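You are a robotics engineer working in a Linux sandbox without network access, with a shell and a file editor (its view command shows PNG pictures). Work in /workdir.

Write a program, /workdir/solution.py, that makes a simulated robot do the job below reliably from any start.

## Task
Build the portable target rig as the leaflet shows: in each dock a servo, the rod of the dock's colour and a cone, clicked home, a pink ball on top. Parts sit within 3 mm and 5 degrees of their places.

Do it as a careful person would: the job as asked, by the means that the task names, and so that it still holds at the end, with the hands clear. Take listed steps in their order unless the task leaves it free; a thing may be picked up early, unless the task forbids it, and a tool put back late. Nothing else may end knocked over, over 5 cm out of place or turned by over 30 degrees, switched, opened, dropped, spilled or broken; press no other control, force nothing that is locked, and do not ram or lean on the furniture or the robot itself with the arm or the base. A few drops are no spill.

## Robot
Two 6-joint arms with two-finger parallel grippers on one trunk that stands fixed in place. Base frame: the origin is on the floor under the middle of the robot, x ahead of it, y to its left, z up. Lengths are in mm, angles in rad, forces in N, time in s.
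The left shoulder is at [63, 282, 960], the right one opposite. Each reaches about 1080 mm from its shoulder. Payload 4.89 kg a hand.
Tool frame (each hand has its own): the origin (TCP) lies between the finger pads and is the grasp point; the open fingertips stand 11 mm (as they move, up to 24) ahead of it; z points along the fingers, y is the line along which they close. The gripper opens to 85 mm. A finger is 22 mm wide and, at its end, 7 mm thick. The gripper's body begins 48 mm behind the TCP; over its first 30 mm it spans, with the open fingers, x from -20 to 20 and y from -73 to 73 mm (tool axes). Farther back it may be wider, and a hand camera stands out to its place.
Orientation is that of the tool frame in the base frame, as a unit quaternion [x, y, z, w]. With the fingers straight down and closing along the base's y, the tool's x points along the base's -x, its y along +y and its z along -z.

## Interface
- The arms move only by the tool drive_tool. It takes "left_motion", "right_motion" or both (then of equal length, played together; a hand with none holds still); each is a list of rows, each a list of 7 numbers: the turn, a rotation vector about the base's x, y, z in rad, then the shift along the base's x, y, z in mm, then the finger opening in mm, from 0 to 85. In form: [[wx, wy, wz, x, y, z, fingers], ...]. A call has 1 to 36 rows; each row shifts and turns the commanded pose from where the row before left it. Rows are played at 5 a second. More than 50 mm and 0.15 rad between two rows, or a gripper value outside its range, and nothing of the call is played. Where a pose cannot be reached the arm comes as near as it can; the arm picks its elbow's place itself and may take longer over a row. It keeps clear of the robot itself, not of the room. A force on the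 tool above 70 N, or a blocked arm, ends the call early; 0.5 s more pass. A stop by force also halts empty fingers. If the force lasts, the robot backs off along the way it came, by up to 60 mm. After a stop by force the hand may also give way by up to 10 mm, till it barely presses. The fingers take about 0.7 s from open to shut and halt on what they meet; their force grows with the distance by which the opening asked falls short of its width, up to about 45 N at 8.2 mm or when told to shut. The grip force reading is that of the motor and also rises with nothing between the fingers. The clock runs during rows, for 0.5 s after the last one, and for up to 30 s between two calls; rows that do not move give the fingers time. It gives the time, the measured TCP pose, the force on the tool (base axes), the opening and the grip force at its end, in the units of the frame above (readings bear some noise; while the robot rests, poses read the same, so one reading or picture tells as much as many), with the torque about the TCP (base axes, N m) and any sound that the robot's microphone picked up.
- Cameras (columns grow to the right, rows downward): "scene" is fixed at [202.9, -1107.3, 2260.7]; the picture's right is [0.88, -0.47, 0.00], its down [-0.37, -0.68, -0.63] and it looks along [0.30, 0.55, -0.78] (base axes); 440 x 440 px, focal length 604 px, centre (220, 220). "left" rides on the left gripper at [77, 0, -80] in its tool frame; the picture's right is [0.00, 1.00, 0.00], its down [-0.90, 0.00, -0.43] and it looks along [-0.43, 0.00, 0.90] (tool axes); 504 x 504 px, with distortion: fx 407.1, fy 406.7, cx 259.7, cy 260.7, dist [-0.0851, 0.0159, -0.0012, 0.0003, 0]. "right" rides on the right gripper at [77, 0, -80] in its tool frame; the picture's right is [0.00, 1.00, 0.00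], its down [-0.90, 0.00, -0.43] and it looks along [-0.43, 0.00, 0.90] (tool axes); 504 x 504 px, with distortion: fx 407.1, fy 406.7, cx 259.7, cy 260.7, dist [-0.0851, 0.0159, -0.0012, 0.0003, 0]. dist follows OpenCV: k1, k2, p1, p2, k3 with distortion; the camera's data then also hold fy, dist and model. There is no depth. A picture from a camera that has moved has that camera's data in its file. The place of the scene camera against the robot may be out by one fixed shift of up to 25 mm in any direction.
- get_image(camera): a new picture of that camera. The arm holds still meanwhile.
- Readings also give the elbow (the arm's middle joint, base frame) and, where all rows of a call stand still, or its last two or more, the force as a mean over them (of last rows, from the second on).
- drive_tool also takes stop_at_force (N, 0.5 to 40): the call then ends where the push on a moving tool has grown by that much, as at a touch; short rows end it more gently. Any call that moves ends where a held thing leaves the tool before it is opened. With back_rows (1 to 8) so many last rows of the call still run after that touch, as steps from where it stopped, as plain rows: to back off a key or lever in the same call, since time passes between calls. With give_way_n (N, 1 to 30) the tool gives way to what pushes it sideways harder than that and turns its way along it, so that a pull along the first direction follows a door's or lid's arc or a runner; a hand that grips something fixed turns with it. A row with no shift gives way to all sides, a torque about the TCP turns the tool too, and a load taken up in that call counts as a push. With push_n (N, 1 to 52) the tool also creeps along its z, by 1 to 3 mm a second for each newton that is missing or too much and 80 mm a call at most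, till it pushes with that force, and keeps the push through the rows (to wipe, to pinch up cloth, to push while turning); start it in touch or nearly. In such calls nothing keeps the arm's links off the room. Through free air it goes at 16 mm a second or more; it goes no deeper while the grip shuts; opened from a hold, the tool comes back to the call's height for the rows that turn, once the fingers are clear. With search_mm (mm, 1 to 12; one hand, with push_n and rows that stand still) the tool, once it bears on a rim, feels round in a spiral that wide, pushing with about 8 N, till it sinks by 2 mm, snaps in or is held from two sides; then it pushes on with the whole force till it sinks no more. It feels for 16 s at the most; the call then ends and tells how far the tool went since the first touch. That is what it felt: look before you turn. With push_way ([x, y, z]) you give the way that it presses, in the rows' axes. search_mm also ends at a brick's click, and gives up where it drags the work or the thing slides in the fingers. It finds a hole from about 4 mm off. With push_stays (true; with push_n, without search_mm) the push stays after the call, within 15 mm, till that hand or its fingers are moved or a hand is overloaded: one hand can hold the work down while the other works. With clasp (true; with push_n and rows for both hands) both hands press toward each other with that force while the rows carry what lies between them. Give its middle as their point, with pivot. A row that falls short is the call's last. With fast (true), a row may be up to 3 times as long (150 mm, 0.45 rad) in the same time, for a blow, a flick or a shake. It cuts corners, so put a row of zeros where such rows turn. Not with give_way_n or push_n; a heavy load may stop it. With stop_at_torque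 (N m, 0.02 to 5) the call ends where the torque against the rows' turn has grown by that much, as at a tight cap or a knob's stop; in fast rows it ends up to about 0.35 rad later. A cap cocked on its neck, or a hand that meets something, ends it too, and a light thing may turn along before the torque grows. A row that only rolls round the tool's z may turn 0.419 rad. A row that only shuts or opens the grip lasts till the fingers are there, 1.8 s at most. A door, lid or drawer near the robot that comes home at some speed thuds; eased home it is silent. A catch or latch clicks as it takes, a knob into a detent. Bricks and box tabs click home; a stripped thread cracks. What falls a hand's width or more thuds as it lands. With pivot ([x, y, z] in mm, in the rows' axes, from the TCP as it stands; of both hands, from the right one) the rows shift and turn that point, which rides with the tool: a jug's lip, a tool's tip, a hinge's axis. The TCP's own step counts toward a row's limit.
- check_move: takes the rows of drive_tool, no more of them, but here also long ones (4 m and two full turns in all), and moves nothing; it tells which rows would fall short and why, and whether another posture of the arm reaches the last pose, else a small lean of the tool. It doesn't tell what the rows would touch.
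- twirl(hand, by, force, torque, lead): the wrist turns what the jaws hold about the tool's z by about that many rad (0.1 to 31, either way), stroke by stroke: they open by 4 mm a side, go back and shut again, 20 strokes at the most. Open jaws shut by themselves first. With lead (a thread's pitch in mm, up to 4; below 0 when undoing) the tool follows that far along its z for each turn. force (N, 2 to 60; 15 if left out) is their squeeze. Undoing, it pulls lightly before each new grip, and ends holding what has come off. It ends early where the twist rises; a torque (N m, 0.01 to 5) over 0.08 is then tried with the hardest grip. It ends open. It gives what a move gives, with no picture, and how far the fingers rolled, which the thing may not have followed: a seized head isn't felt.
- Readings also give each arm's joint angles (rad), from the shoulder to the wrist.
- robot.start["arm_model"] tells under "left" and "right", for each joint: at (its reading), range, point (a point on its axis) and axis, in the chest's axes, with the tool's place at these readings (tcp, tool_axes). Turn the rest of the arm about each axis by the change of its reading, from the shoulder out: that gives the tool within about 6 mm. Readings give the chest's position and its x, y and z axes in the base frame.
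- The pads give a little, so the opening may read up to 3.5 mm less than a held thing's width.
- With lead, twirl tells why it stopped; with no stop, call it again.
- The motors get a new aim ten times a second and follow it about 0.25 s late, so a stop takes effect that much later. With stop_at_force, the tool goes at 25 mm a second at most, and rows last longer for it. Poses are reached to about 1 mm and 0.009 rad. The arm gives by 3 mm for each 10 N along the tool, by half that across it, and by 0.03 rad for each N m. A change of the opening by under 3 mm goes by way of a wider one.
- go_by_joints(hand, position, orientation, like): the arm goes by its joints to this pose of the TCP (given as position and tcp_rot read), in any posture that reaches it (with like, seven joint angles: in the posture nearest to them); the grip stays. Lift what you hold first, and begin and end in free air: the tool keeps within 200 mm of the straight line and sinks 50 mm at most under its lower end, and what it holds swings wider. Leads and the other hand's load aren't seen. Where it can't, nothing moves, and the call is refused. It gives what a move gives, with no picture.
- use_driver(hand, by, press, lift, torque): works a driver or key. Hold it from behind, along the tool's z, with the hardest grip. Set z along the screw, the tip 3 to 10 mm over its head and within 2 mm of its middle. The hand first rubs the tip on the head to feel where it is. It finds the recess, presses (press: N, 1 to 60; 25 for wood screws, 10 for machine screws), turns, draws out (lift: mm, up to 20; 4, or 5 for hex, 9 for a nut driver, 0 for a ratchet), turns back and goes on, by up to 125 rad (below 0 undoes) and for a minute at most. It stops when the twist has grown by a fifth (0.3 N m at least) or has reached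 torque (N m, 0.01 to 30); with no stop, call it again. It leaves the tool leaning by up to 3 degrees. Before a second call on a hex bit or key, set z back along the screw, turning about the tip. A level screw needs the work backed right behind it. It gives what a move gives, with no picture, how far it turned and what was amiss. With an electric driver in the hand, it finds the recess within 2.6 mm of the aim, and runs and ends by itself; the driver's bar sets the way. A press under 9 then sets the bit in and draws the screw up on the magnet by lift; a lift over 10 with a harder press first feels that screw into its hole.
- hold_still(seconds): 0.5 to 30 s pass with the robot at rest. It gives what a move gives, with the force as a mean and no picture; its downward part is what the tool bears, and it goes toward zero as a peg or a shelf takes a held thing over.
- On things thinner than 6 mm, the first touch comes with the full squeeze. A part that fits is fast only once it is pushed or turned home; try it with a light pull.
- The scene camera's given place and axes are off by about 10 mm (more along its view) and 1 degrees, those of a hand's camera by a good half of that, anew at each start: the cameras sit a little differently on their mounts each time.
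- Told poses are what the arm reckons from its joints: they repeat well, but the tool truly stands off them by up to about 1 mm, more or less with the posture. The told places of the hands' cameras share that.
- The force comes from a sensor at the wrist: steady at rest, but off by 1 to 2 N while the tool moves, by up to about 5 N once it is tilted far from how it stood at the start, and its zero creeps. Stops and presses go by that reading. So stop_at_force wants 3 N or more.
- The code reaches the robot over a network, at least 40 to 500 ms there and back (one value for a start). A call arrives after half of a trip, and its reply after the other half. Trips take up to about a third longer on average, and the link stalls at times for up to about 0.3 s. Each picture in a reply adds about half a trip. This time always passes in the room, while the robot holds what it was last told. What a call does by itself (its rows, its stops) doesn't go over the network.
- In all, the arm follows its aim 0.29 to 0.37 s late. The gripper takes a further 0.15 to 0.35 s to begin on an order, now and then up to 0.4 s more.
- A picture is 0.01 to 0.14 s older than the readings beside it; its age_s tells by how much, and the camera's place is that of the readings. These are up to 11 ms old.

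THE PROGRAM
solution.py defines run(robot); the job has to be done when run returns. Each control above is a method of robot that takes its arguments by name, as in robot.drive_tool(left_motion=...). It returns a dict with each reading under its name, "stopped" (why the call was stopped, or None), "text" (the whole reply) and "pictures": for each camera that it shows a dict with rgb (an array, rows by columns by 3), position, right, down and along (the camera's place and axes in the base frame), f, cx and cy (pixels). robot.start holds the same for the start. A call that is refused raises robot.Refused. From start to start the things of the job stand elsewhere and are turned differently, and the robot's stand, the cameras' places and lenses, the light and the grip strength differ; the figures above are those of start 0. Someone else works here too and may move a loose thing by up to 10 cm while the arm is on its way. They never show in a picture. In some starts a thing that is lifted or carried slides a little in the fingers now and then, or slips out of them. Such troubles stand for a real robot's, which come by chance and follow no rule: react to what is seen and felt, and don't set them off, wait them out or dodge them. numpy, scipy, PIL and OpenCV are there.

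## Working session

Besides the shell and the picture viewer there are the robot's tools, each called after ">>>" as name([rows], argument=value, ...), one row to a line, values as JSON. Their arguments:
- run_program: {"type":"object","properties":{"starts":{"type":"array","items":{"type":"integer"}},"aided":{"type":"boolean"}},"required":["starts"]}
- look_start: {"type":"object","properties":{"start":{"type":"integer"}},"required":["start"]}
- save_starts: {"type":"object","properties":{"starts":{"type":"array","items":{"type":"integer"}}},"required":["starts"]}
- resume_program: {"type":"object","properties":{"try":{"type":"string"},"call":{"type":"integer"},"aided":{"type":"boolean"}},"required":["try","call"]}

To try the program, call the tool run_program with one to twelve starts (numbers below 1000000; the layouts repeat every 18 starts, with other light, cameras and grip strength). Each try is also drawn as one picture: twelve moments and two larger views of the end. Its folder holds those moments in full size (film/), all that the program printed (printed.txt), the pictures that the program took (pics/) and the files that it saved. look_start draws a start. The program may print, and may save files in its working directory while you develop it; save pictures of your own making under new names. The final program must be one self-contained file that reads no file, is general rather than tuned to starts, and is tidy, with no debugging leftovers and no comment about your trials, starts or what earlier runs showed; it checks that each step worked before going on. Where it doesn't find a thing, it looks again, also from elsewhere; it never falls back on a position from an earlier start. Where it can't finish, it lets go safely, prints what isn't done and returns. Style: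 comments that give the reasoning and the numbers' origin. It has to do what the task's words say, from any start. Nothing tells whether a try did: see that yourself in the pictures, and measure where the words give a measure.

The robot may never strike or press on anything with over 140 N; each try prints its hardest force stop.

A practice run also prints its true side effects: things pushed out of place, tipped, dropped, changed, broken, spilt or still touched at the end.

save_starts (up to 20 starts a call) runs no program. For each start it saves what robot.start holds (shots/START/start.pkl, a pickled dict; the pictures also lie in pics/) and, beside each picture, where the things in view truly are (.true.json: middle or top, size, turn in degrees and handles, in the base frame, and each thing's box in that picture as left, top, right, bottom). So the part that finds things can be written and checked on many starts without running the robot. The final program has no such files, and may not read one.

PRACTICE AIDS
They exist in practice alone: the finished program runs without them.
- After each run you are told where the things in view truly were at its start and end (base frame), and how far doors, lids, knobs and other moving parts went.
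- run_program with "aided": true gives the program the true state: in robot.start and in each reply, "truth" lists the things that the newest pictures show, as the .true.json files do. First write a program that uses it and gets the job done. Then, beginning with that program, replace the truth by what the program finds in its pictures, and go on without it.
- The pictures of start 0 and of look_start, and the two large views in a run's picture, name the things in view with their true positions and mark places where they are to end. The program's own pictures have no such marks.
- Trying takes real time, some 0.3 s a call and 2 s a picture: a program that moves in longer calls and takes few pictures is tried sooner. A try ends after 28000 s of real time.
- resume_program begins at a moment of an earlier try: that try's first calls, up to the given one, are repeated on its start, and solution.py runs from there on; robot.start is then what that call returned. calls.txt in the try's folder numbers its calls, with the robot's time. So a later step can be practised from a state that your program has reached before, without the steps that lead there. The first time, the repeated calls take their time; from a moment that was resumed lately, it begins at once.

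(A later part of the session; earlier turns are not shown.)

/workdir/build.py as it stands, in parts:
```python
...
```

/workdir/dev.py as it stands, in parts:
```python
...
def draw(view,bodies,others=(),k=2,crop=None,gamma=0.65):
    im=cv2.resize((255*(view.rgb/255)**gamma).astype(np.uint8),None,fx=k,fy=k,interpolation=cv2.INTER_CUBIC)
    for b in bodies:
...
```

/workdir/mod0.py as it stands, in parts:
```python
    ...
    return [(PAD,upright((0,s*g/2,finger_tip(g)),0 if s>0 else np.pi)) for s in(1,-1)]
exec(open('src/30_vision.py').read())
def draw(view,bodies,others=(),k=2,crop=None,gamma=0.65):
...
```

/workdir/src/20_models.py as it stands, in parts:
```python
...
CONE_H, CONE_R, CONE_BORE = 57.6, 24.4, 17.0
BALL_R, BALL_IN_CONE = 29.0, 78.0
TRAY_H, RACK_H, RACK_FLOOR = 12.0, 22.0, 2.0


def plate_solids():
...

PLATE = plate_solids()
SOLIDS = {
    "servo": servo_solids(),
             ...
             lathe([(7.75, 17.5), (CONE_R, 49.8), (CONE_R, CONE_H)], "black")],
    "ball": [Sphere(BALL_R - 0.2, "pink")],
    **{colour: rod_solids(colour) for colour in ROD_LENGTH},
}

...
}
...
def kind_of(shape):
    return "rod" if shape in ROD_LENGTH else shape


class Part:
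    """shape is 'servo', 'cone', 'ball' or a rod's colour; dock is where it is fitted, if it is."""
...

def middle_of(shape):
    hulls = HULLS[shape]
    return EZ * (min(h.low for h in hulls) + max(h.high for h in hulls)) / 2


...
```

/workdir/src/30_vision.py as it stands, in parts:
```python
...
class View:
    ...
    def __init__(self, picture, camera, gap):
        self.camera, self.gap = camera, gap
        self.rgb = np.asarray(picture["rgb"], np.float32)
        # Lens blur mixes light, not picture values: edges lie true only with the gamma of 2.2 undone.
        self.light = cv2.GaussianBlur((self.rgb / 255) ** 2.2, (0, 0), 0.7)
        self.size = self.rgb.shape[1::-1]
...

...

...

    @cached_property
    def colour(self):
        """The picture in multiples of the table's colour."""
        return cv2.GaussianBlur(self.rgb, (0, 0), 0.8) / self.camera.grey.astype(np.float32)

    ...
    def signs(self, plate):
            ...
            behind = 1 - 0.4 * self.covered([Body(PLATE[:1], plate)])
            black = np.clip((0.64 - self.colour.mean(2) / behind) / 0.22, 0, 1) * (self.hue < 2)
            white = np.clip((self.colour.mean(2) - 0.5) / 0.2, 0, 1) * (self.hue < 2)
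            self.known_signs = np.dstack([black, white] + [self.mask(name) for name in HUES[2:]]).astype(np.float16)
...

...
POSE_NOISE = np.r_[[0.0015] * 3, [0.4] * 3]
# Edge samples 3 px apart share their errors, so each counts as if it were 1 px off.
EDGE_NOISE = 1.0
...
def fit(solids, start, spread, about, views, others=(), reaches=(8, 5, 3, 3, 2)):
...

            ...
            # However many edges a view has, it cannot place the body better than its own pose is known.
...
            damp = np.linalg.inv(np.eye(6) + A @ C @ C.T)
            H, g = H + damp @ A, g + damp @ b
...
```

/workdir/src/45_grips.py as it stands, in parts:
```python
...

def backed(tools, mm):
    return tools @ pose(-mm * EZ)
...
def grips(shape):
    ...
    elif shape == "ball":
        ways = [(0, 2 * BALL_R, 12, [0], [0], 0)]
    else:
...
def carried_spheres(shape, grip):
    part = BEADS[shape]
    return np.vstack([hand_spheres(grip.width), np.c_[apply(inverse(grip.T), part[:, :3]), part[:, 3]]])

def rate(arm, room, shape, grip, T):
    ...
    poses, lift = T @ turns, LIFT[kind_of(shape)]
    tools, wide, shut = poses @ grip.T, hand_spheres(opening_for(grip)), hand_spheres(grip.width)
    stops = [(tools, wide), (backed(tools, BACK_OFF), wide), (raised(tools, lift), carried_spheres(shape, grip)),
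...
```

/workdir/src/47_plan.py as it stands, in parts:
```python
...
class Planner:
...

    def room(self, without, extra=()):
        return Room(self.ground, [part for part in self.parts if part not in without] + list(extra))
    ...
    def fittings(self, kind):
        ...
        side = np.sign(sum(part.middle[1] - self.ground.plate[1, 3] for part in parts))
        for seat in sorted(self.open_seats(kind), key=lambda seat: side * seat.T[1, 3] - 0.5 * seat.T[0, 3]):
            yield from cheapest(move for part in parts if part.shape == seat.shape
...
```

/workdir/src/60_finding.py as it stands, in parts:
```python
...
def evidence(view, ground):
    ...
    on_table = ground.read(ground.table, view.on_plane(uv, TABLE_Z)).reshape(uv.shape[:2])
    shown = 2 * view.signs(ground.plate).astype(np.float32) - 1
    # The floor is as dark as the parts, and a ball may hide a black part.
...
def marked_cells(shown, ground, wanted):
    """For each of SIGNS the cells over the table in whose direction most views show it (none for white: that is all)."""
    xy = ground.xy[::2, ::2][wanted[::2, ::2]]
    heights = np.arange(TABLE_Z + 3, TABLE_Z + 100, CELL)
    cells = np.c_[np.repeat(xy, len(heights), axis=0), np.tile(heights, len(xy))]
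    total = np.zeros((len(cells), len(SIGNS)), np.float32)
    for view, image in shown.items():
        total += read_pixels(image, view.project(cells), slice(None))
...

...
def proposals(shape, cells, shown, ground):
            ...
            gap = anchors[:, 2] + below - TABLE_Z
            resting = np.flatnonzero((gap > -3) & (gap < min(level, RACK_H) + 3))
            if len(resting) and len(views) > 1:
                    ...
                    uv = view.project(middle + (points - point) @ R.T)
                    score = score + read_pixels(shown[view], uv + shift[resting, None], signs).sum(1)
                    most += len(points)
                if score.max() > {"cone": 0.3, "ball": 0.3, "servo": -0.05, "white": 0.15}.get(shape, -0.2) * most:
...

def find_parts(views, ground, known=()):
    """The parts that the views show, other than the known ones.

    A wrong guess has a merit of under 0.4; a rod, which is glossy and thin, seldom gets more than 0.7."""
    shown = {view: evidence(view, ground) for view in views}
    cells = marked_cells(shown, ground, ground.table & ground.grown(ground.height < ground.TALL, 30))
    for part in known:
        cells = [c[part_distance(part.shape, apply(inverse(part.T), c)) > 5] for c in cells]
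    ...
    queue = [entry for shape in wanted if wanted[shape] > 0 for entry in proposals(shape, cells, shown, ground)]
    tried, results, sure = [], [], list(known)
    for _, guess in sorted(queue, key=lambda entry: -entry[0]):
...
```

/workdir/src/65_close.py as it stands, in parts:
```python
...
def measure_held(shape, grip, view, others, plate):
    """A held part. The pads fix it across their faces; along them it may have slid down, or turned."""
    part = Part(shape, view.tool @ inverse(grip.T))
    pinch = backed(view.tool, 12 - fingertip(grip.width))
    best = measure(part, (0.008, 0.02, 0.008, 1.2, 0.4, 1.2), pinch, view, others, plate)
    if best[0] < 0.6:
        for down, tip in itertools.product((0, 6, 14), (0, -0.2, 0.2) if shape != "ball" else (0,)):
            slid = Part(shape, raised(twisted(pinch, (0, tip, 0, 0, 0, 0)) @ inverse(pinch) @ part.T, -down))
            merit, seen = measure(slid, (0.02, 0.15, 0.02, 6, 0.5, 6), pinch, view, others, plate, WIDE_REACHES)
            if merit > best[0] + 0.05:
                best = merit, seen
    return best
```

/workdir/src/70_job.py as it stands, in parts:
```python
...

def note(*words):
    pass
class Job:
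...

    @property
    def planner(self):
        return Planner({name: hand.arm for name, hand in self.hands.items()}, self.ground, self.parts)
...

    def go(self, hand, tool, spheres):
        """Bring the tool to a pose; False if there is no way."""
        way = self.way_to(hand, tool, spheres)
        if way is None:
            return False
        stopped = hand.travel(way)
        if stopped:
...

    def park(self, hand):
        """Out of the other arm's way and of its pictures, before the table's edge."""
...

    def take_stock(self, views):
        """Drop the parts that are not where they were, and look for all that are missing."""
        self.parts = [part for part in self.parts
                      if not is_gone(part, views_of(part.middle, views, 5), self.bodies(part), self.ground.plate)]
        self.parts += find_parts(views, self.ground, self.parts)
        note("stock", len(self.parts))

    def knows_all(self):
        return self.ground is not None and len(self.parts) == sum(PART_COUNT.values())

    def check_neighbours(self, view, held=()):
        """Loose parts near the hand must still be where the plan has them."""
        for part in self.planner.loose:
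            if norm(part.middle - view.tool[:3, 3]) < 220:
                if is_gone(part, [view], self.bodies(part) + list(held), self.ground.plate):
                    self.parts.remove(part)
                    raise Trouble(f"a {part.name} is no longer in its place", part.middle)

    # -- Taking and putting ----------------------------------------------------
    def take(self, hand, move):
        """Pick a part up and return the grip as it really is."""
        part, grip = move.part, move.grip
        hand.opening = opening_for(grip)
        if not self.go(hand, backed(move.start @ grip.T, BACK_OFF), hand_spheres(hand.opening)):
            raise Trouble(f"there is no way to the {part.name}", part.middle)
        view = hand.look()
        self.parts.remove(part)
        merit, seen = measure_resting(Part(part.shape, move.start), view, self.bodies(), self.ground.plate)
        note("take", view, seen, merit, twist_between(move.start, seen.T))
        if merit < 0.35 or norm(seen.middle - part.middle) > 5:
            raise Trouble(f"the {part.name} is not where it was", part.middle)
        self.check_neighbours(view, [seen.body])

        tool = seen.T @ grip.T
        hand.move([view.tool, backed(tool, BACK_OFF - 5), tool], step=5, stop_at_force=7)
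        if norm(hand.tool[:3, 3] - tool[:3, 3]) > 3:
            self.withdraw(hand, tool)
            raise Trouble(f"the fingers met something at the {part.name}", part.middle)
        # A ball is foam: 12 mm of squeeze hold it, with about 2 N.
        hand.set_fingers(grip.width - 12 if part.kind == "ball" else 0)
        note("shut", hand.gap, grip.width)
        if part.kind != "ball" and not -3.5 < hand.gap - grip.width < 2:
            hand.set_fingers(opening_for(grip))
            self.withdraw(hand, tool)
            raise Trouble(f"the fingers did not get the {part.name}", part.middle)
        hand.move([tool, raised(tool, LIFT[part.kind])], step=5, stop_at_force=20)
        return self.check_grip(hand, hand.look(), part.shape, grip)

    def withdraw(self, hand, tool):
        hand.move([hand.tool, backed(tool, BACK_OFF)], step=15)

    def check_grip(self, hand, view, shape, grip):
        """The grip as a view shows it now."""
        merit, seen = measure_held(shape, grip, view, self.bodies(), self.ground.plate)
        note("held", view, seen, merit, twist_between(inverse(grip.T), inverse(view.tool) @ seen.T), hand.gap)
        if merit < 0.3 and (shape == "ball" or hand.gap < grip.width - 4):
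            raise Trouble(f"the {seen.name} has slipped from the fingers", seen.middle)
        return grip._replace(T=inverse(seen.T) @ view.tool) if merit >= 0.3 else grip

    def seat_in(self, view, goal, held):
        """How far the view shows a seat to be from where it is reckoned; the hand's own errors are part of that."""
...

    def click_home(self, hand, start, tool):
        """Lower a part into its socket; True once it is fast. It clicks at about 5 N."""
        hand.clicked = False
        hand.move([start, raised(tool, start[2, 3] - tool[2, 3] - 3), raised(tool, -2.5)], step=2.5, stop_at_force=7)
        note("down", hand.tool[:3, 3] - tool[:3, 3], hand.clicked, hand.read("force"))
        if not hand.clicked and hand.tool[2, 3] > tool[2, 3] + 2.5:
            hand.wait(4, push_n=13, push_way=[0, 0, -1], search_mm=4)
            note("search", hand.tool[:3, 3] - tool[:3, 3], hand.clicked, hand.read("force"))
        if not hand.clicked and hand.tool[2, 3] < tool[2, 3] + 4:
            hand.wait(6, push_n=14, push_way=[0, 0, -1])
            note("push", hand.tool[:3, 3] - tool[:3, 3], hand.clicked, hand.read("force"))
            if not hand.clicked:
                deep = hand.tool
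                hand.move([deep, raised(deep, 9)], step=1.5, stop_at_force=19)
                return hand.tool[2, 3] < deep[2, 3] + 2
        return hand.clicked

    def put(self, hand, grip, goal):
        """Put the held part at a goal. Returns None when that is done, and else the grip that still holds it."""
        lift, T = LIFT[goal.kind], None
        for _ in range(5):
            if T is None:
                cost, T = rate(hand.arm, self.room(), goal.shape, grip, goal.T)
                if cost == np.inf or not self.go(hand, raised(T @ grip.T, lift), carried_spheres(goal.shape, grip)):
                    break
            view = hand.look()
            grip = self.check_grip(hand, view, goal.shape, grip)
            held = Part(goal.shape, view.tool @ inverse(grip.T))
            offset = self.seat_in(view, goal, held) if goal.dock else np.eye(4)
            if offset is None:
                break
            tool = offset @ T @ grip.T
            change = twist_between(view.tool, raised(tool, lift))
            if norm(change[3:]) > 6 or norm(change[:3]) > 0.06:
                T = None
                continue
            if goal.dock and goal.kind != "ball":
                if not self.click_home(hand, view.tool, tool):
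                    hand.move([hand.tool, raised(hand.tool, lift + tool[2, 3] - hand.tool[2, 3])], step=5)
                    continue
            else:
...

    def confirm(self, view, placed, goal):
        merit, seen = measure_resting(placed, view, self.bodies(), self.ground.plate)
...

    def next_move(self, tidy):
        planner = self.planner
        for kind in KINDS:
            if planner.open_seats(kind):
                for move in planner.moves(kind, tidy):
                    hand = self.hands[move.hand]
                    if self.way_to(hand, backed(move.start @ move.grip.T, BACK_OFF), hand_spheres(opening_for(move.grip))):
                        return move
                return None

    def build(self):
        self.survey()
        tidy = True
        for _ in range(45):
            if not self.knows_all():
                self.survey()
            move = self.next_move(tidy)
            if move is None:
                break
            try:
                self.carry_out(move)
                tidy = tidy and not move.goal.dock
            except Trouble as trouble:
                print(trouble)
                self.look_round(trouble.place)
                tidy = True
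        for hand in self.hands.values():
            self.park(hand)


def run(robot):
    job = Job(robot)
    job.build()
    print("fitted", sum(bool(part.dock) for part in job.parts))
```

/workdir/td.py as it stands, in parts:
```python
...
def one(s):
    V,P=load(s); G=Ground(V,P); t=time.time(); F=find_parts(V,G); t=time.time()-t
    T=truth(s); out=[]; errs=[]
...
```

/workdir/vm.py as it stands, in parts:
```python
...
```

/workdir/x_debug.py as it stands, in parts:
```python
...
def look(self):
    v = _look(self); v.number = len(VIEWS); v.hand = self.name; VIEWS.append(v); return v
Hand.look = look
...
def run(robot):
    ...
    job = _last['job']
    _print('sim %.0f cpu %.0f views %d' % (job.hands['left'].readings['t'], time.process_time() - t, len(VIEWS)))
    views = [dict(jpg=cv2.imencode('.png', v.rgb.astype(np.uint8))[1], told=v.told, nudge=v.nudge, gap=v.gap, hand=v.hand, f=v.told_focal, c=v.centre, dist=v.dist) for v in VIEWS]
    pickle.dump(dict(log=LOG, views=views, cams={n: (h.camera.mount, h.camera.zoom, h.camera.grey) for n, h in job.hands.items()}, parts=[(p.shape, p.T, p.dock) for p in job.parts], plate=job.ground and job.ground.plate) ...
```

View /workdir/runs/009_start0/film.png

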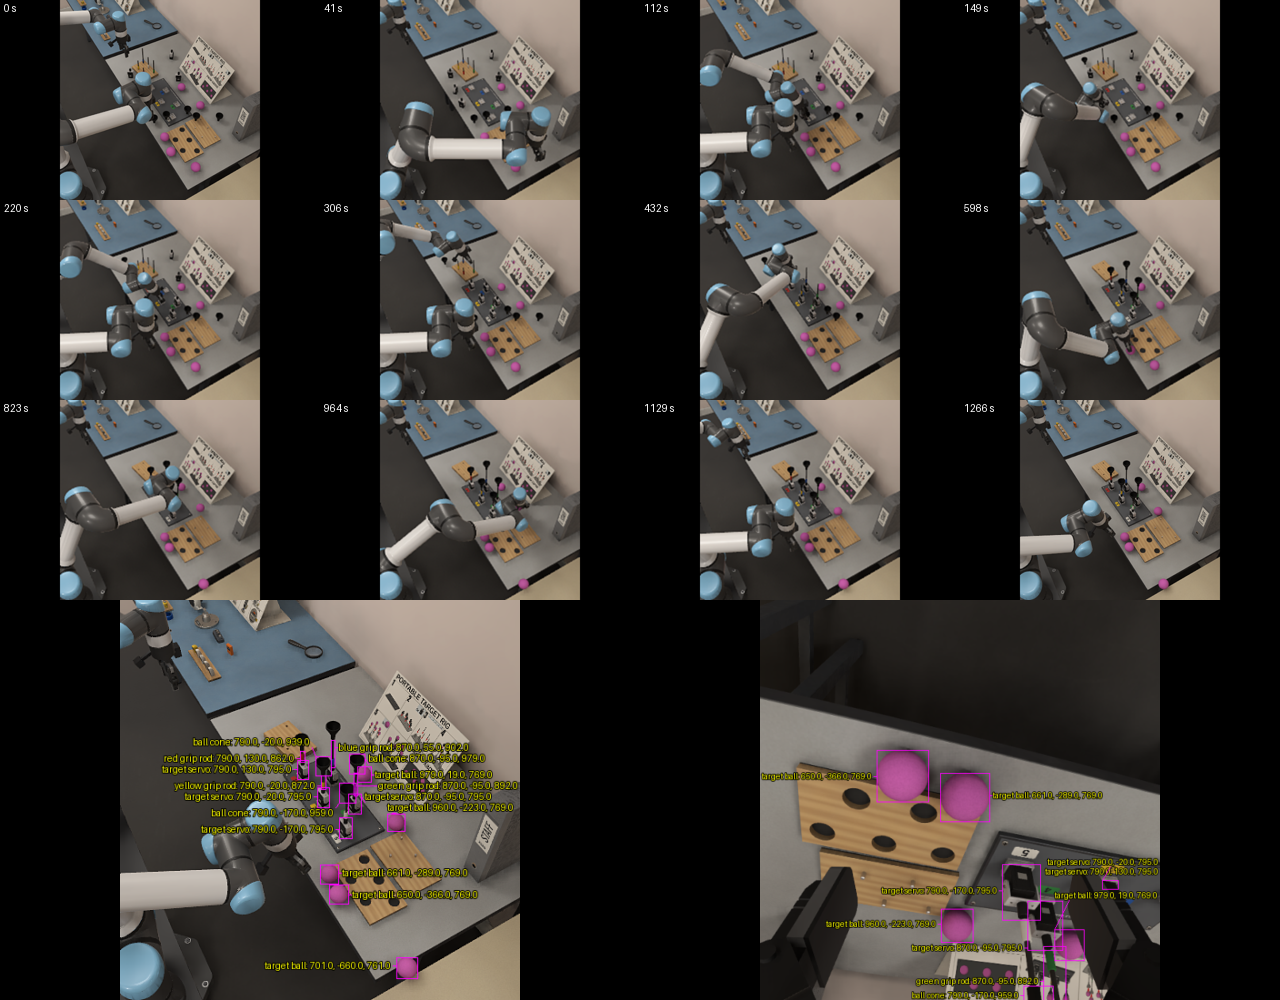

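```bash
cd /workdir && tail -5 runs/009_start0/printed.txt; tail -3 runs/009_start0/calls.txt | cut -c1-200; tail -12 runs/009_start0/log.txt | cut -c1-150; ls runs/009_start0/pics | wc -l;  ls runs/009_start0/pics | head -5; python3 - <<'E'
import glob,cv2
from vm import mont
F=sorted(glob.glob('runs/009_start0/pics/*.png'))
print(len(F),F[:5],F[-2:])
E
```

```text
the ball has slipped from the fingers
the ball has slipped from the fingers
the ball has slipped from the fingers
the ball has slipped from the fingers
the ball has slipped from the fingers
673 1263.6 s get_image
674 1266.0 s drive_tool
675 1266.1 s get_image
1064.2 take #225  0.82 [0.0 0.0 0.0 -0.3 0.3 -0.3]
1070.0 shut 47.40 58.00
1072.6 held #226  0.15 [0.0 0.0 0.0 1.0 0.1 -2.3] 47.40
1072.6 PRINT the ball has slipped from the fingers
1091.1 stock 19
1163.6 stock 19
1163.6 move right ball(649,-368,768 l0)->red cost 6.6 tilt 0 w58
1172.1 take #253  0.77 [0.0 0.0 0.0 0.2 0.5 0.6]
1178.9 shut 46.60 58.00
1181.5 held #254  0.13 [0.0 0.0 -0.0 2.8 0.1 -5.7] 46.60
1181.5 PRINT the ball has slipped from the fingers
1195.0 stock 19
570
000_left.json
000_left.png
000_right.json
000_right.png
000_scene.json
285 ['runs/009_start0/pics/000_left.png', 'runs/009_start0/pics/000_right.png', 'runs/009_start0/pics/000_scene.png', 'runs/009_start0/pics/003_left.png', 'runs/009_start0/pics/006_left.png'] ['runs/009_start0/pics/727_right.png', 'runs/009_start0/pics/729_right.png']
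```

```bash
cd /workdir && python3 - <<'E'
import glob,cv2
from vm import mont
F=sorted(glob.glob('runs/009_start0/pics/*.png'))[3:]
N=[87,88,94,95,102,109,145,171,198,226]
mont([cv2.imread(F[n])[:,:,::-1] for n in N],'v/a.png',5,0.62,N)
E
```

```text
(no output)
```

View /workdir/v/a.png

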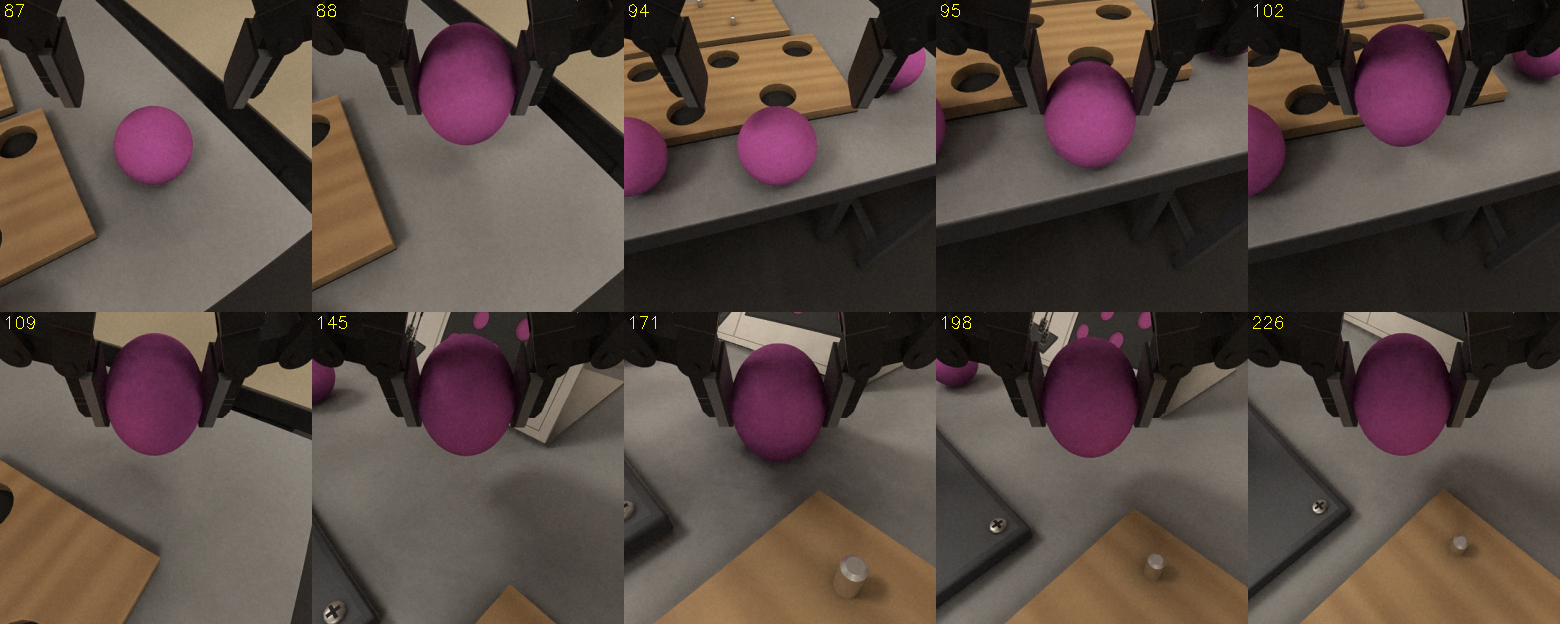

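```bash
cd /workdir
cat > x_ball.py <<'E'
def run(robot):
    import pickle
    readings = dict(robot.start)
    L, h = Hand('left', robot, readings), Hand('right', robot, readings)
    T = pose((661, -289, 778), FINGERS_DOWN); S = []
    h.move([h.tool, raised(T, 150), T])
    for g in (46, 42, 38, 34, 28, 20, 0):
        s = h.set_fingers(g); a = (h.gap, float(h.read('gripper_force')), s and s[:70])
        s = h.move([T, raised(T, 40)], step=5, stop_at_force=20)
        print(g, a, h.gap, h.read('gripper_force'), h.read('force'), s and s[:70])
        v = h.look(); S.append(v.rgb.astype(np.uint8))
        s = h.move([h.tool, raised(T, -1)], step=2.5, stop_at_force=4); print('  down', h.tool[:3, 3], s and s[:70])
        s = h.set_fingers(74); print('  open', h.gap, s and s[:70])
        h.move([h.tool, T]); v = h.look(); S.append(v.rgb.astype(np.uint8))
    pickle.dump(S, open('views.pkl', 'wb'))
E
python3 build.py x_ball.py; (for i in $(seq 1 40); do ps -eo rss,pcpu,args --sort=-rss | head -4 | cut -c1-150; free -m | sed -n 2p; sleep 4; done > /tmp/mon.txt 2>&1 &) ; sleep 1
```

```text
1869 lines
```

>>> run_program(starts=[0,18])

```text
start 0: the program ran to its end; ended at 86 s after 50 calls; force stops 0; side effects: none; picture: runs/010_start0/film.png
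truly, at the start (base frame, mm): target ball middle [1002.0, -189.0, 769.0], turned -57.0 degrees; target ball middle [979.0, 19.0, 769.0], turned 96.0 degrees; target ball middle [717.0, -556.0, 769.0], turned -177.0 degrees; target ball middle [661.0, -289.0, 769.0], turned -20.0 degrees; target ball middle [642.0, -398.0, 769.0], turned -156.0 degrees; target servo middle [1092.0, 350.0, 782.0], turned -132.0 degrees; red grip rod middle [801.0, 276.0, 787.0], turned -82.0 degrees; ball cone middle [893.0, -193.0, 779.0], turned -9.0 degrees; target servo middle [657.0, 21.0, 782.0], turned -57.0 degrees; blue grip rod middle [855.0, 390.0, 827.0], turned -82.0 degrees; ball cone middle [912.0, -268.0, 779.0], turned 81.0 degrees; target servo middle [673.0, 158.0, 782.0], turned -136.0 degrees; yellow grip rod middle [791.0, 345.0, 797.0], turned -82.0 degrees; ball cone middle [1049.0, -338.0, 769.0], turned 43.0 degrees; target servo middle [712.0, 320.0, 782.0], turned 147.0 degrees; green grip rod middle [875.0, 252.0, 817.0], turned -82.0 degrees
truly, at the end (base frame, mm): target ball middle [1002.0, -189.0, 769.0], turned -57.0 degrees; target ball middle [979.0, 19.0, 769.0], turned 96.0 degrees; target ball middle [717.0, -556.0, 769.0], turned -177.0 degrees; target ball middle [661.0, -289.0, 769.0], turned -20.0 degrees; target ball middle [642.0, -398.0, 769.0], turned -156.0 degrees; target servo middle [1092.0, 350.0, 782.0], turned -132.0 degrees; red grip rod middle [801.0, 276.0, 787.0], turned -82.0 degrees; ball cone middle [893.0, -193.0, 779.0], turned -9.0 degrees; target servo middle [657.0, 21.0, 782.0], turned -57.0 degrees; blue grip rod middle [855.0, 390.0, 827.0], turned -82.0 degrees; ball cone middle [912.0, -268.0, 779.0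], turned 81.0 degrees; target servo middle [673.0, 158.0, 782.0], turned -136.0 degrees; yellow grip rod middle [791.0, 345.0, 797.0], turned -82.0 degrees; ball cone middle [1049.0, -338.0, 769.0], turned 43.0 degrees; target servo middle [712.0, 320.0, 782.0], turned 147.0 degrees; green grip rod middle [875.0, 252.0, 817.0], turned -82.0 degrees
46 (47.4, 1.8, None) 47.4 1.7 [-0.4  1.2 -0.9] None
  down [ 661.2 -289.1  776.9] None
  open 74.7 None
42 (43.3, 3.7, None) 43.3 2.8 [-0.3  0.3  0. ] None
  down [ 660.9 -289.   777.3] None
  open 74.4 None
38 (40.0, 3.9, None) 40.0 4.0 [-0.5  0.6 -0.3] None
  down [ 660.9 -288.9  777.2] None
  open 74.4 None
34 (36.6, 5.6, None) 36.6 6.1 [-0.8  0.2 -0.8] None
  down [ 661.1 -289.1  777.3] None
  open 74.7 None
28 (31.4, 12.0, None) 31.4 12.1 [-1.1  0.3 -0.1] None
  down [ 660.8 -288.8  777.6] None
  open 74.4 None
20 (27.8, 30.2, None) 27.4 28.4 [-0.1  0.4  0.3] None
  down [ 661.  -288.9  777.3] None
  open 74.4 None
0 (27.8, 31.2, None) 25.9 41.7 [-0.7 -0.3 -0.1] None
  down [ 660.9 -289.2  777. ] None
  open 74.4 None

start 18: the program ran to its end; ended at 93 s after 50 calls; force stops 0; side effects: none; picture: runs/010_start18/film.png
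truly, at the start (base frame, mm): target ball middle [1002.0, -189.0, 769.0], turned -57.0 degrees; target ball middle [979.0, 19.0, 769.0], turned 96.0 degrees; target ball middle [717.0, -556.0, 769.0], turned -177.0 degrees; target ball middle [661.0, -289.0, 769.0], turned -20.0 degrees; target ball middle [642.0, -398.0, 769.0], turned -156.0 degrees; target servo middle [1092.0, 350.0, 782.0], turned -132.0 degrees; red grip rod middle [801.0, 276.0, 787.0], turned -82.0 degrees; ball cone middle [893.0, -193.0, 779.0], turned -9.0 degrees; target servo middle [657.0, 21.0, 782.0], turned -57.0 degrees; blue grip rod middle [855.0, 390.0, 827.0], turned -82.0 degrees; ball cone middle [912.0, -268.0, 779.0], turned 81.0 degrees; target servo middle [673.0, 158.0, 782.0], turned -136.0 degrees; yellow grip rod middle [791.0, 345.0, 797.0], turned -82.0 degrees; ball cone middle [1049.0, -338.0, 769.0], turned 43.0 degrees; target servo middle [712.0, 320.0, 782.0], turned 147.0 degrees; green grip rod middle [875.0, 252.0, 817.0], turned -82.0 degrees
truly, at the end (base frame, mm): target ball middle [1002.0, -189.0, 769.0], turned -57.0 degrees; target ball middle [979.0, 19.0, 769.0], turned 96.0 degrees; target ball middle [661.0, -289.0, 769.0], turned -20.0 degrees; target ball middle [642.0, -398.0, 769.0], turned -156.0 degrees; target servo middle [1092.0, 350.0, 782.0], turned -132.0 degrees; red grip rod middle [801.0, 276.0, 787.0], turned -82.0 degrees; ball cone middle [893.0, -193.0, 779.0], turned -9.0 degrees; target servo middle [657.0, 21.0, 782.0], turned -57.0 degrees; blue grip rod middle [855.0, 390.0, 827.0], turned -82.0 degrees; ball cone middle [912.0, -268.0, 779.0], turned 81.0 degrees; target servo middle [673.0, 158.0, 782.0],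 turned -136.0 degrees; yellow grip rod middle [791.0, 345.0, 797.0], turned -82.0 degrees; ball cone middle [1049.0, -338.0, 769.0], turned 43.0 degrees; target servo middle [712.0, 320.0, 782.0], turned 147.0 degrees; green grip rod middle [875.0, 252.0, 817.0], turned -82.0 degrees; ball cone middle [666.0, -140.0, 769.0], turned -22.0 degrees
46 (47.2, 1.7, None) 47.2 1.9 [-0.4 -0.1 -0.5] None
  down [ 660.8 -289.3  777.4] None
  open 74.9 None
42 (43.0, 2.9, None) 43.0 2.9 [ 0.   0.1 -0.8] None
  down [ 660.8 -288.9  777. ] None
  open 74.5 None
38 (40.2, 4.1, None) 40.2 3.8 [0.  0.2 0. ] None
  down [ 660.6 -289.   777.2] None
  open 74.5 None
34 (37.1, 5.5, None) 37.1 5.8 [-0.1 -0.3 -0.4] None
  down [ 661.2 -288.9  777. ] None
  open 73.8 None
28 (31.8, 12.3, None) 31.8 11.7 [-0.5  0.2 -0.5] None
  down [ 661.  -288.7  777.5] None
  open 74.9 None
20 (28.3, 21.3, None) 28.0 23.9 [ 0.  -0.1 -0.3] None
  down [ 661.3 -289.4  777. ] None
  open 73.8 None
0 (27.3, 31.9, None) 26.9 34.6 [ 0.1 -0.2  0. ] None
  down [ 661.2 -288.7  777.3] None
  open 73.8 None
```

```bash
cd /workdir && sed -n 30,50p /tmp/mon.txt; python3 - <<'E'
import glob,cv2,pickle
from vm import mont
S=pickle.load(open(sorted(glob.glob('runs/01*_start0/views.pkl'))[-1],'rb'))
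mont(S[::2]+S[1::2],'v/a.png',7,0.44)
E
```

```text
Mem:            3984         311        3653          13         237        3673
  RSS %CPU COMMAND
15896  0.2 /process_api --firecracker-init --addr 0.0.0.0:2024 --max-ws-buffer-size 32768 --block-local-connections --log-vsock-port 5002 --control-vs
Mem:            3984         415        3480          13         307        3569
  RSS %CPU COMMAND
15896  0.2 /process_api --firecracker-init --addr 0.0.0.0:2024 --max-ws-buffer-size 32768 --block-local-connections --log-vsock-port 5002 --control-vs
Mem:            3984         431        3464          13         308        3553
  RSS %CPU COMMAND
15896  0.2 /process_api --firecracker-init --addr 0.0.0.0:2024 --max-ws-buffer-size 32768 --block-local-connections --log-vsock-port 5002 --control-vs
Mem:            3984         454        3440          13         308        3530
  RSS %CPU COMMAND
15888  0.2 /process_api --firecracker-init --addr 0.0.0.0:2024 --max-ws-buffer-size 32768 --block-local-connections --log-vsock-port 5002 --control-vs
Mem:            3984         458        3435          13         309        3526
```

View /workdir/v/a.png

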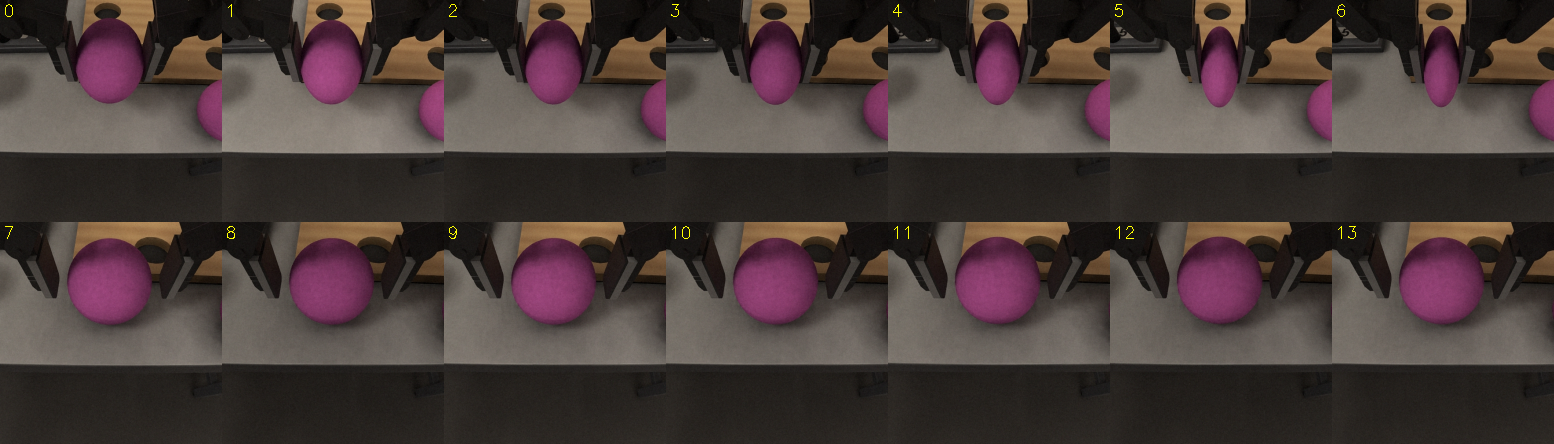

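```bash
cd /workdir && python3 - <<'E'
def edit(p,*pairs):
    s=open(p).read()
    for a,b in pairs:
        assert a in s,(p,a)
        s=s.replace(a,b)
    open(p,'w').write(s)
edit('src/20_models.py',
('''BALL_R, BALL_IN_CONE = 29.0, 78.0
''','''BALL_R, BALL_IN_CONE = 29.0, 78.0
# The balls are foam. Told to close to 35 mm, the fingers squeeze one to 38 mm with about 5 N.
BALL_OPENING, BALL_SQUEEZED = 35.0, 38.0
'''),
('''PLATE = plate_solids()
''','''def squeezed_ball_solids():
    round_ball = lathe([(BALL_R * np.sin(a), BALL_R * np.cos(a)) for a in np.linspace(0.1, np.pi - 0.1, 15)], "pink")
    return [Polytope(round_ball.corners[:, [0, 2, 1]] * (1, BALL_SQUEEZED / 2 / BALL_R, 1), "pink")]


PLATE = plate_solids()
'''),
('''    "ball": [Sphere(BALL_R - 0.2, "pink")],
''','''    "ball": [Sphere(BALL_R - 0.2, "pink")],
    "squeezed ball": squeezed_ball_solids(),
'''),
('''    return "rod" if shape in ROD_LENGTH else shape''','''    return "rod" if shape in ROD_LENGTH else shape.split()[-1]'''),
('''else shape

    @property
    def body''','''else self.kind

    @property
    def body'''),
('''def middle_of(shape):
    hulls = HULLS[shape]
    return EZ * (min(h.low for h in hulls) + max(h.high for h in hulls)) / 2''','''def middle_of(shape):
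    return EZ * {"servo": SERVO_H, "cone": CONE_H, **ROD_LENGTH}.get(shape, 0) / 2'''))
edit('src/30_vision.py',
('np.asarray(picture["rgb"], np.float32)','np.asarray(picture["rgb"], np.uint8)'),
('(self.rgb / 255) ** 2.2','(self.rgb / np.float32(255)) ** 2.2'),
('''    @cached_property
    def colour(self):''','''    @property
    def colour(self):'''),
('cv2.GaussianBlur(self.rgb, (0, 0), 0.8) / self','cv2.GaussianBlur(self.rgb.astype(np.float32), (0, 0), 0.8) / self'),
('''            black = np.clip((0.64 - self.colour.mean(2) / behind) / 0.22, 0, 1) * (self.hue < 2)
            white = np.clip((self.colour.mean(2) - 0.5) / 0.2, 0, 1) * (self.hue < 2)''','''            level = self.colour.mean(2)
            black = np.clip((0.64 - level / behind) / 0.22, 0, 1) * (self.hue < 2)
            white = np.clip((level - 0.5) / 0.2, 0, 1) * (self.hue < 2)'''),
('''            C = carry(inverse(view.T) @ T) * POSE_NOISE
''','''            C = carry(inverse(view.T) @ T) * VIEW_NOISE
'''),
('''# Edge samples 3 px''','''# Along the view a fit is worse than that: there it rests on apparent size, which a tenth of a millimetre upsets.
VIEW_NOISE = POSE_NOISE + 1.4 * np.eye(6)[5]
# Edge samples 3 px'''))
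edit('src/60_finding.py',
('''    shown = 2 * view.signs(ground.plate).astype(np.float32) - 1''','''    shown = 2 * view.signs(ground.plate) - 1'''),
('signs).sum(1)\n','signs).sum(1, dtype=float)\n'),
('''    xy = ground.xy[::2, ::2][wanted[::2, ::2]]
    heights = np.arange(TABLE_Z + 3, TABLE_Z + 100, CELL)
    cells = np.c_[np.repeat(xy, len(heights), axis=0), np.tile(heights, len(xy))]
    total = np.zeros((len(cells), len(SIGNS)), np.float32)
    for view, image in shown.items():
        total += read_pixels(image, view.project(cells), slice(None))
    return [cells[(total[:, sign] > 1.2) & (name != "white")] for sign, name in enumerate(SIGNS)]''','''    xy = ground.xy[::2, ::2][wanted[::2, ::2]]
    layers = []
    for z in np.arange(TABLE_Z + 3, TABLE_Z + 100, CELL):
        cells = np.c_[xy, np.full(len(xy), z)]
        total = sum(read_pixels(image, view.project(cells), slice(None)).astype(np.float32) for view, image in shown.items())
        layers.append([cells[(total[:, sign] > 1.2) & (name != "white")] for sign, name in enumerate(SIGNS)])
    return [np.vstack(marked) for marked in zip(*layers)]'''),
('''(gap > -3) & (gap <''','''(gap > (-14 if shape == "ball" else -3)) & (gap <'''),
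('''def find_parts(views, ground, known=()):
    """The parts that the views show, other than the known ones.
''','''def find_parts(views, ground, known, seats):
    """The parts that the views show on the ground or in open seats, other than the known ones.
'''),
('''    cells = marked_cells(shown, ground, ground.table & ground.grown(ground.height < ground.TALL, 30))
''','''    # A ball may have rolled into the gap beside the table.
    cells = marked_cells(shown, ground, ground.grown(ground.table, 60) & ground.grown(ground.height < ground.TALL, 30))
'''),
('''    tried, results, sure''','''    queue += [(0, Part(seat.shape, raised(seat.T, up))) for seat in seats for up in (0, 6) if wanted[seat.shape] > 0]
    tried, results, sure'''))
edit('src/45_grips.py',
('ways = [(0, 2 * BALL_R, 12, [0], [0], 0)]','ways = [(0, 2 * BALL_R, 14, [0], [0], 0)]'),
('''    return np.vstack([hand_spheres(grip.width), np.c_''','''    return np.vstack([hand_spheres(shut_gap(shape, grip)), np.c_'''),
('''hand_spheres(opening_for(grip)), hand_spheres(grip.width)''','''hand_spheres(opening_for(grip)), hand_spheres(shut_gap(shape, grip))'''),
('''def backed(''','''def shut_gap(shape, grip):
    return BALL_SQUEEZED if shape == "ball" else grip.width


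def backed('''),
('''(0, 2 * BALL_R, 14, [0]''','''(0, 2 * BALL_R, 11, [0]'''))
edit('src/47_plan.py',
('''    def room(self, without''','''    def ready_seats(self, kind):
        """The open seats that have their part of the kind before in place."""
        under = KINDS[KINDS.index(kind) - 1]
        return [seat for seat in self.open_seats(kind)
                if kind == "servo" or any(part.dock == seat.dock and part.kind == under for part in self.parts)]

    def room(self, without'''),
('for seat in sorted(self.open_seats(kind), key','for seat in sorted(self.ready_seats(kind), key'))
edit('src/65_close.py',
('''    part = Part(shape, view.tool @ inverse(grip.T))
''','''    shape = "squeezed ball" if shape == "ball" else shape
    part = Part(shape, view.tool @ inverse(grip.T))
'''),
('(0.008, 0.02, 0.008, 1.2, 0.4, 1.2)','(0.008, 0.015, 0.008, 1.0, 0.4, 1.0)'),
('if shape != "ball" else','if part.kind != "ball" else'),
('''            if merit > best[0] + 0.05:
                best = merit, seen
    return best''','''            fits.append((merit, seen))
    # A slide is believed only where it explains the picture clearly better.
    return max(fits, key=lambda entry: entry[0] + 0.1 * (entry is fits[0]))'''),
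('''    best = measure(part, (0.008''','''    fits = [measure(part, (0.008'''),
('''pinch, view, others, plate)
    if best[0] < 0.6:''','''pinch, view, others, plate)]
    if fits[0][0] < 0.6:'''),
('''            merit, seen = measure(slid, (0.02, 0.15, 0.02, 6, 0.5, 6), pinch, view, others, plate, WIDE_REACHES)
            fits.append((merit, seen))
''','''            fits.append(measure(slid, (0.02, 0.15, 0.02, 6, 0.5, 6), pinch, view, others, plate, WIDE_REACHES))
'''))
s=open('src/70_job.py').read()
a=s.index("    def go(self"); b=s.index("    def park(self")
s=s[:a]+'''    def go(self, hand, tool, spheres):
        """Bring the tool to a pose; False if there is no way or the hand is stopped."""
        way = self.way_to(hand, tool, spheres)
        return way is not None and not hand.travel(way)

'''+s[b:]
a=s.index("    def take_stock("); b=s.index("    def knows_all(")
s=s[:a]+'''    def take_stock(self, views):
        """Strike off the parts that are not where they were (those clicked home cannot leave); look for all missing."""
        self.parts = [part for part in self.parts if (part.dock and part.kind != "ball")
                      or not is_gone(part, views_of(part.middle, views, 5), self.bodies(part), self.ground.plate)]
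        if not self.knows_all():
            seats = [seat for kind in KINDS for seat in self.planner.ready_seats(kind)]
            for part in find_parts(views, self.ground, self.parts, seats):
                in_cone = [seat for seat in seats if seat.kind == part.kind == "ball" and norm(seat.middle - part.middle) < 6]
                self.parts.append(in_cone[0] if in_cone else part)
                note("found", part.shape, part.middle, np.degrees(part.lean))
        note("stock", len(self.parts))

    def inspect(self):
        """Look at the towers from both sides; True if every part shows in its place."""
        views = []
        for hand in self.hands.values():
            target = apply(self.ground.plate, (0, 70 * hand.side, 190))
            views += self.sweep(hand, [(target, 400, -35 * hand.side, 55, 0), (target, 400, 10 * hand.side, 50, 0)])
        for part in self.parts:
            note("inspect", part.shape, part.dock, np.array(filling(part, views, self.bodies(part), self.ground.plate)))
        self.take_stock(views)
        return self.knows_all()

'''+s[b:]
a=s.index("    # -- Taking and putting")
s=s[:a]+'''    # -- Taking and putting ----------------------------------------------------
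    def take(self, hand, move):
        """Pick a part up and return the grip as it really is."""
        part, grip = move.part, move.grip
        hand.opening = opening_for(grip)
        if not self.go(hand, backed(move.start @ grip.T, BACK_OFF), hand_spheres(hand.opening)):
            raise Trouble(f"the hand did not get to the {part.name}", hand.tool[:3, 3])
        view = hand.look()
        self.parts.remove(part)
        merit, seen = measure_resting(Part(part.shape, move.start), view, self.bodies(), self.ground.plate)
        note("take", view, seen, merit, twist_between(move.start, seen.T))
        if merit < 0.35 or norm(seen.middle - part.middle) > 5:
            raise Trouble(f"the {part.name} is not where it was", part.middle)
        self.parts.append(seen)
        self.check_neighbours(view)
        self.parts.remove(seen)

        tool = seen.T @ grip.T
        hand.move([view.tool, backed(tool, BACK_OFF - 5), tool], step=5, stop_at_force=7)
        if norm(hand.tool[:3, 3] - tool[:3, 3]) > 3:
            self.let_go(hand, grip)
            raise Trouble(f"the fingers met something at the {part.name}", part.middle)
        hand.set_fingers(BALL_OPENING if part.kind == "ball" else 0)
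        note("shut", hand.gap, grip.width)
        if not -3.5 < hand.gap - shut_gap(part.shape, grip) < 2.5:
            self.let_go(hand, grip)
            raise Trouble(f"the fingers did not get the {part.name}", part.middle)
        hand.move([tool, raised(tool, LIFT[part.kind])], step=5, stop_at_force=20)
        return self.check_grip(hand, hand.look(), part.shape, grip, 2.5)

    def let_go(self, hand, grip):
        hand.set_fingers(opening_for(grip))
        hand.move([hand.tool, backed(hand.tool, BACK_OFF)], step=15)

    def check_grip(self, hand, view, shape, grip, slack=0.0):
        """The grip as a view shows it now; a change of less than slack (mm) is passed over."""
        merit, seen = measure_held(shape, grip, view, self.bodies(), self.ground.plate)
        change = twist_between(inverse(grip.T), inverse(view.tool) @ seen.T)
        note("held", view, seen, merit, change, hand.gap)
        if shape == "ball":
            lost = is_gone(seen, [view], view.fingers(), self.ground.plate) or norm(change[3:]) > 18
        else:
            lost = hand.gap < grip.width - 4 and (merit < 0.45 or hand.gap < 3)
        if lost:
            place = hand.tool[:3, 3]
            self.let_go(hand, grip)
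            raise Trouble(f"the {seen.name} has slipped from the fingers", place)
        if merit < 0.3 or max(norm(change[3:]), 60 * norm(change[:3])) < slack:
            return grip
        return grip._replace(T=inverse(seen.T) @ view.tool)

'''+s[s.index("    def seat_in("):s.index("    def click_home(")]+'''    def click_home(self, hand, start, tool):
        """Lower a part into its socket; True once it is fast. It clicks at about 5 N."""
        def still_loose(stopped):
            note("  press", hand.tool[:3, 3] - tool[:3, 3], hand.clicked, hand.read("force"))
            return not hand.clicked and not is_loss(stopped)

        hand.clicked = False
        pressing = still_loose(hand.move([start, raised(tool, start[2, 3] - tool[2, 3] - 3), raised(tool, -3)],
                                         step=2.5, stop_at_force=7))
        if pressing and hand.tool[2, 3] > tool[2, 3] + 3:
            pressing = still_loose(hand.wait(4, push_n=13, push_way=[0, 0, -1], search_mm=4))
        if pressing and hand.tool[2, 3] < tool[2, 3] + 4 and hand.read("force")[2] > -30:
            if still_loose(hand.wait(6, push_n=14, push_way=[0, 0, -1])):
                # No click was heard: a light pull tells whether the part is fast.
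                deep = hand.tool
                hand.move([deep, raised(deep, 9)], step=1.5, stop_at_force=19)
                return hand.tool[2, 3] < deep[2, 3] + 2
        return hand.clicked

    def put(self, hand, grip, goal):
        """Put the held part at a goal. Returns None when that is done, and else the grip that still holds it."""
        lift, T = LIFT[goal.kind], None
        for _ in range(6):
            if T is None:
                cost, T = rate(hand.arm, self.room(), goal.shape, grip, goal.T)
                if cost == np.inf:
                    break
                self.go(hand, raised(T @ grip.T, lift), carried_spheres(goal.shape, grip))
            view = hand.look()
            grip = self.check_grip(hand, view, goal.shape, grip)
            change = twist_between(view.tool, raised(T @ grip.T, lift))
            if norm(change[3:]) > 8 or norm(change[:3]) > 0.06:
                T = None
                continue
            offset = self.seat_in(view, goal, Part(goal.shape, view.tool @ inverse(grip.T))) if goal.dock else np.eye(4)
            if offset is None:
                break
            tool = offset @ T @ grip.T
            if goal.dock and goal.kind != "ball":
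                done = self.click_home(hand, view.tool, tool)
            else:
                hand.move([view.tool, raised(tool, lift - 3), raised(tool, -1)], step=2.5, stop_at_force=4)
                note("set", hand.tool[:3, 3] - tool[:3, 3], hand.read("force"))
                done = hand.tool[2, 3] < tool[2, 3] + 4
            if done:
                self.let_go(hand, grip)
                self.confirm(hand.look(), Part(goal.shape, T, goal.dock), goal)
                return None
            hand.move([hand.tool, raised(hand.tool, lift + tool[2, 3] - hand.tool[2, 3])], step=5)
        return grip

'''+s[s.index("    def confirm("):s.index("    def next_move(")]+'''    def next_move(self, tidy):
        """The leaflet's order: all servos, then the rods, the cones and the balls."""
        planner = self.planner
        for kind in KINDS:
            if any(part.shape == seat.shape for part in planner.loose for seat in planner.ready_seats(kind)):
                for move in planner.moves(kind, tidy):
                    before = backed(move.start @ move.grip.T, BACK_OFF)
                    if self.way_to(self.hands[move.hand], before, hand_spheres(opening_for(move.grip))):
                        return move
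                return None

    def build(self):
        tidy, vain_surveys = True, 0
        for _ in range(70):
            move = self.next_move(tidy) if self.knows_all() or (self.ground and vain_surveys >= 2) else None
            if move:
                try:
                    self.carry_out(move)
                    tidy = tidy and not move.goal.dock
                except Trouble as trouble:
                    print(trouble)
                    self.look_round(trouble.place)
                    tidy = True
            elif self.knows_all() and not self.planner.loose:
                if self.inspect():
                    break
            elif vain_surveys < 4:
                before = len(self.parts)
                self.survey()
                vain_surveys = 0 if len(self.parts) > before else vain_surveys + 1
            else:
                break
        for hand in self.hands.values():
            self.park(hand)


def run(robot):
    job = Job(robot)
    job.build()
    print("fitted", sum(bool(part.dock) for part in job.parts))
'''
s=s.replace('''def note(''','''def is_loss(stopped):
    return "left the tool" in (stopped or "")


def note(''').replace("def check_neighbours(self, view, held=()):","def check_neighbours(self, view):").replace("self.bodies(part) + list(held)","self.bodies(part)").replace(' and hand.read("force")[2] > -30','')
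open('src/70_job.py','w').write(s)
edit('x_debug.py',
("v.number = len(VIEWS); v.hand = self.name; VIEWS.append(v); return v","v.number = len(VIEWS); VIEWS.append(dict(gap=v.gap, hand=self.name)); return v"),
("""    views = [dict(jpg=cv2.imencode('.png', v.rgb.astype(np.uint8))[1], told=v.told, nudge=v.nudge, gap=v.gap, hand=v.hand, f=v.told_focal, c=v.centre, dist=v.dist) for v in VIEWS]
""",""),("views=views,","views=VIEWS,"),
("_print('sim %.0f cpu %.0f views %d' % (job.hands['left'].readings['t'], time.process_time() - t, len(VIEWS)))","import resource; _print('cpu %.0f views %d MB %d' % (time.process_time() - t, len(VIEWS), resource.getrusage(0).ru_maxrss / 1000))"))
edit('td.py',('find_parts(V,G)','find_parts(V,G,[],[])'))
edit('dev.py',("cv2.resize((255*(view.rgb/255)","cv2.resize((255*(view.rgb/255.)"))
E
python3 td.py 4 13 && python3 build.py x_debug.py; cat runs/009_start0/pics/003_left.json
```

```text
4 n=20 fits=242 36s maxerr [1.1  1.3  2.21] worst [0.65 0.45 0.91 0.57] bestrej [(0.29, 'white'), (0.28, 'servo')] leans [('cone', 62)]
13 n=20 fits=145 30s maxerr [1.11 0.69 2.35] worst [0.7  0.59 0.84 0.81] bestrej [(0.31, 'white'), (0.29, 'white')] leans []
1958 lines
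{"position": [624.4, 650.6, 1202.4], "right": [-0.0001, 1.0, 0.0007], "down": [0.9053, -0.0002, 0.4247], "along": [0.4247, 0.0008, -0.9053], "f": 407.1, "cx": 259.7, "cy": 260.7, "fy": 406.7, "dist": [-0.0851, 0.0159, -0.0012, 0.0003, 0], "model": "radial", "age_s": 0.043}
```

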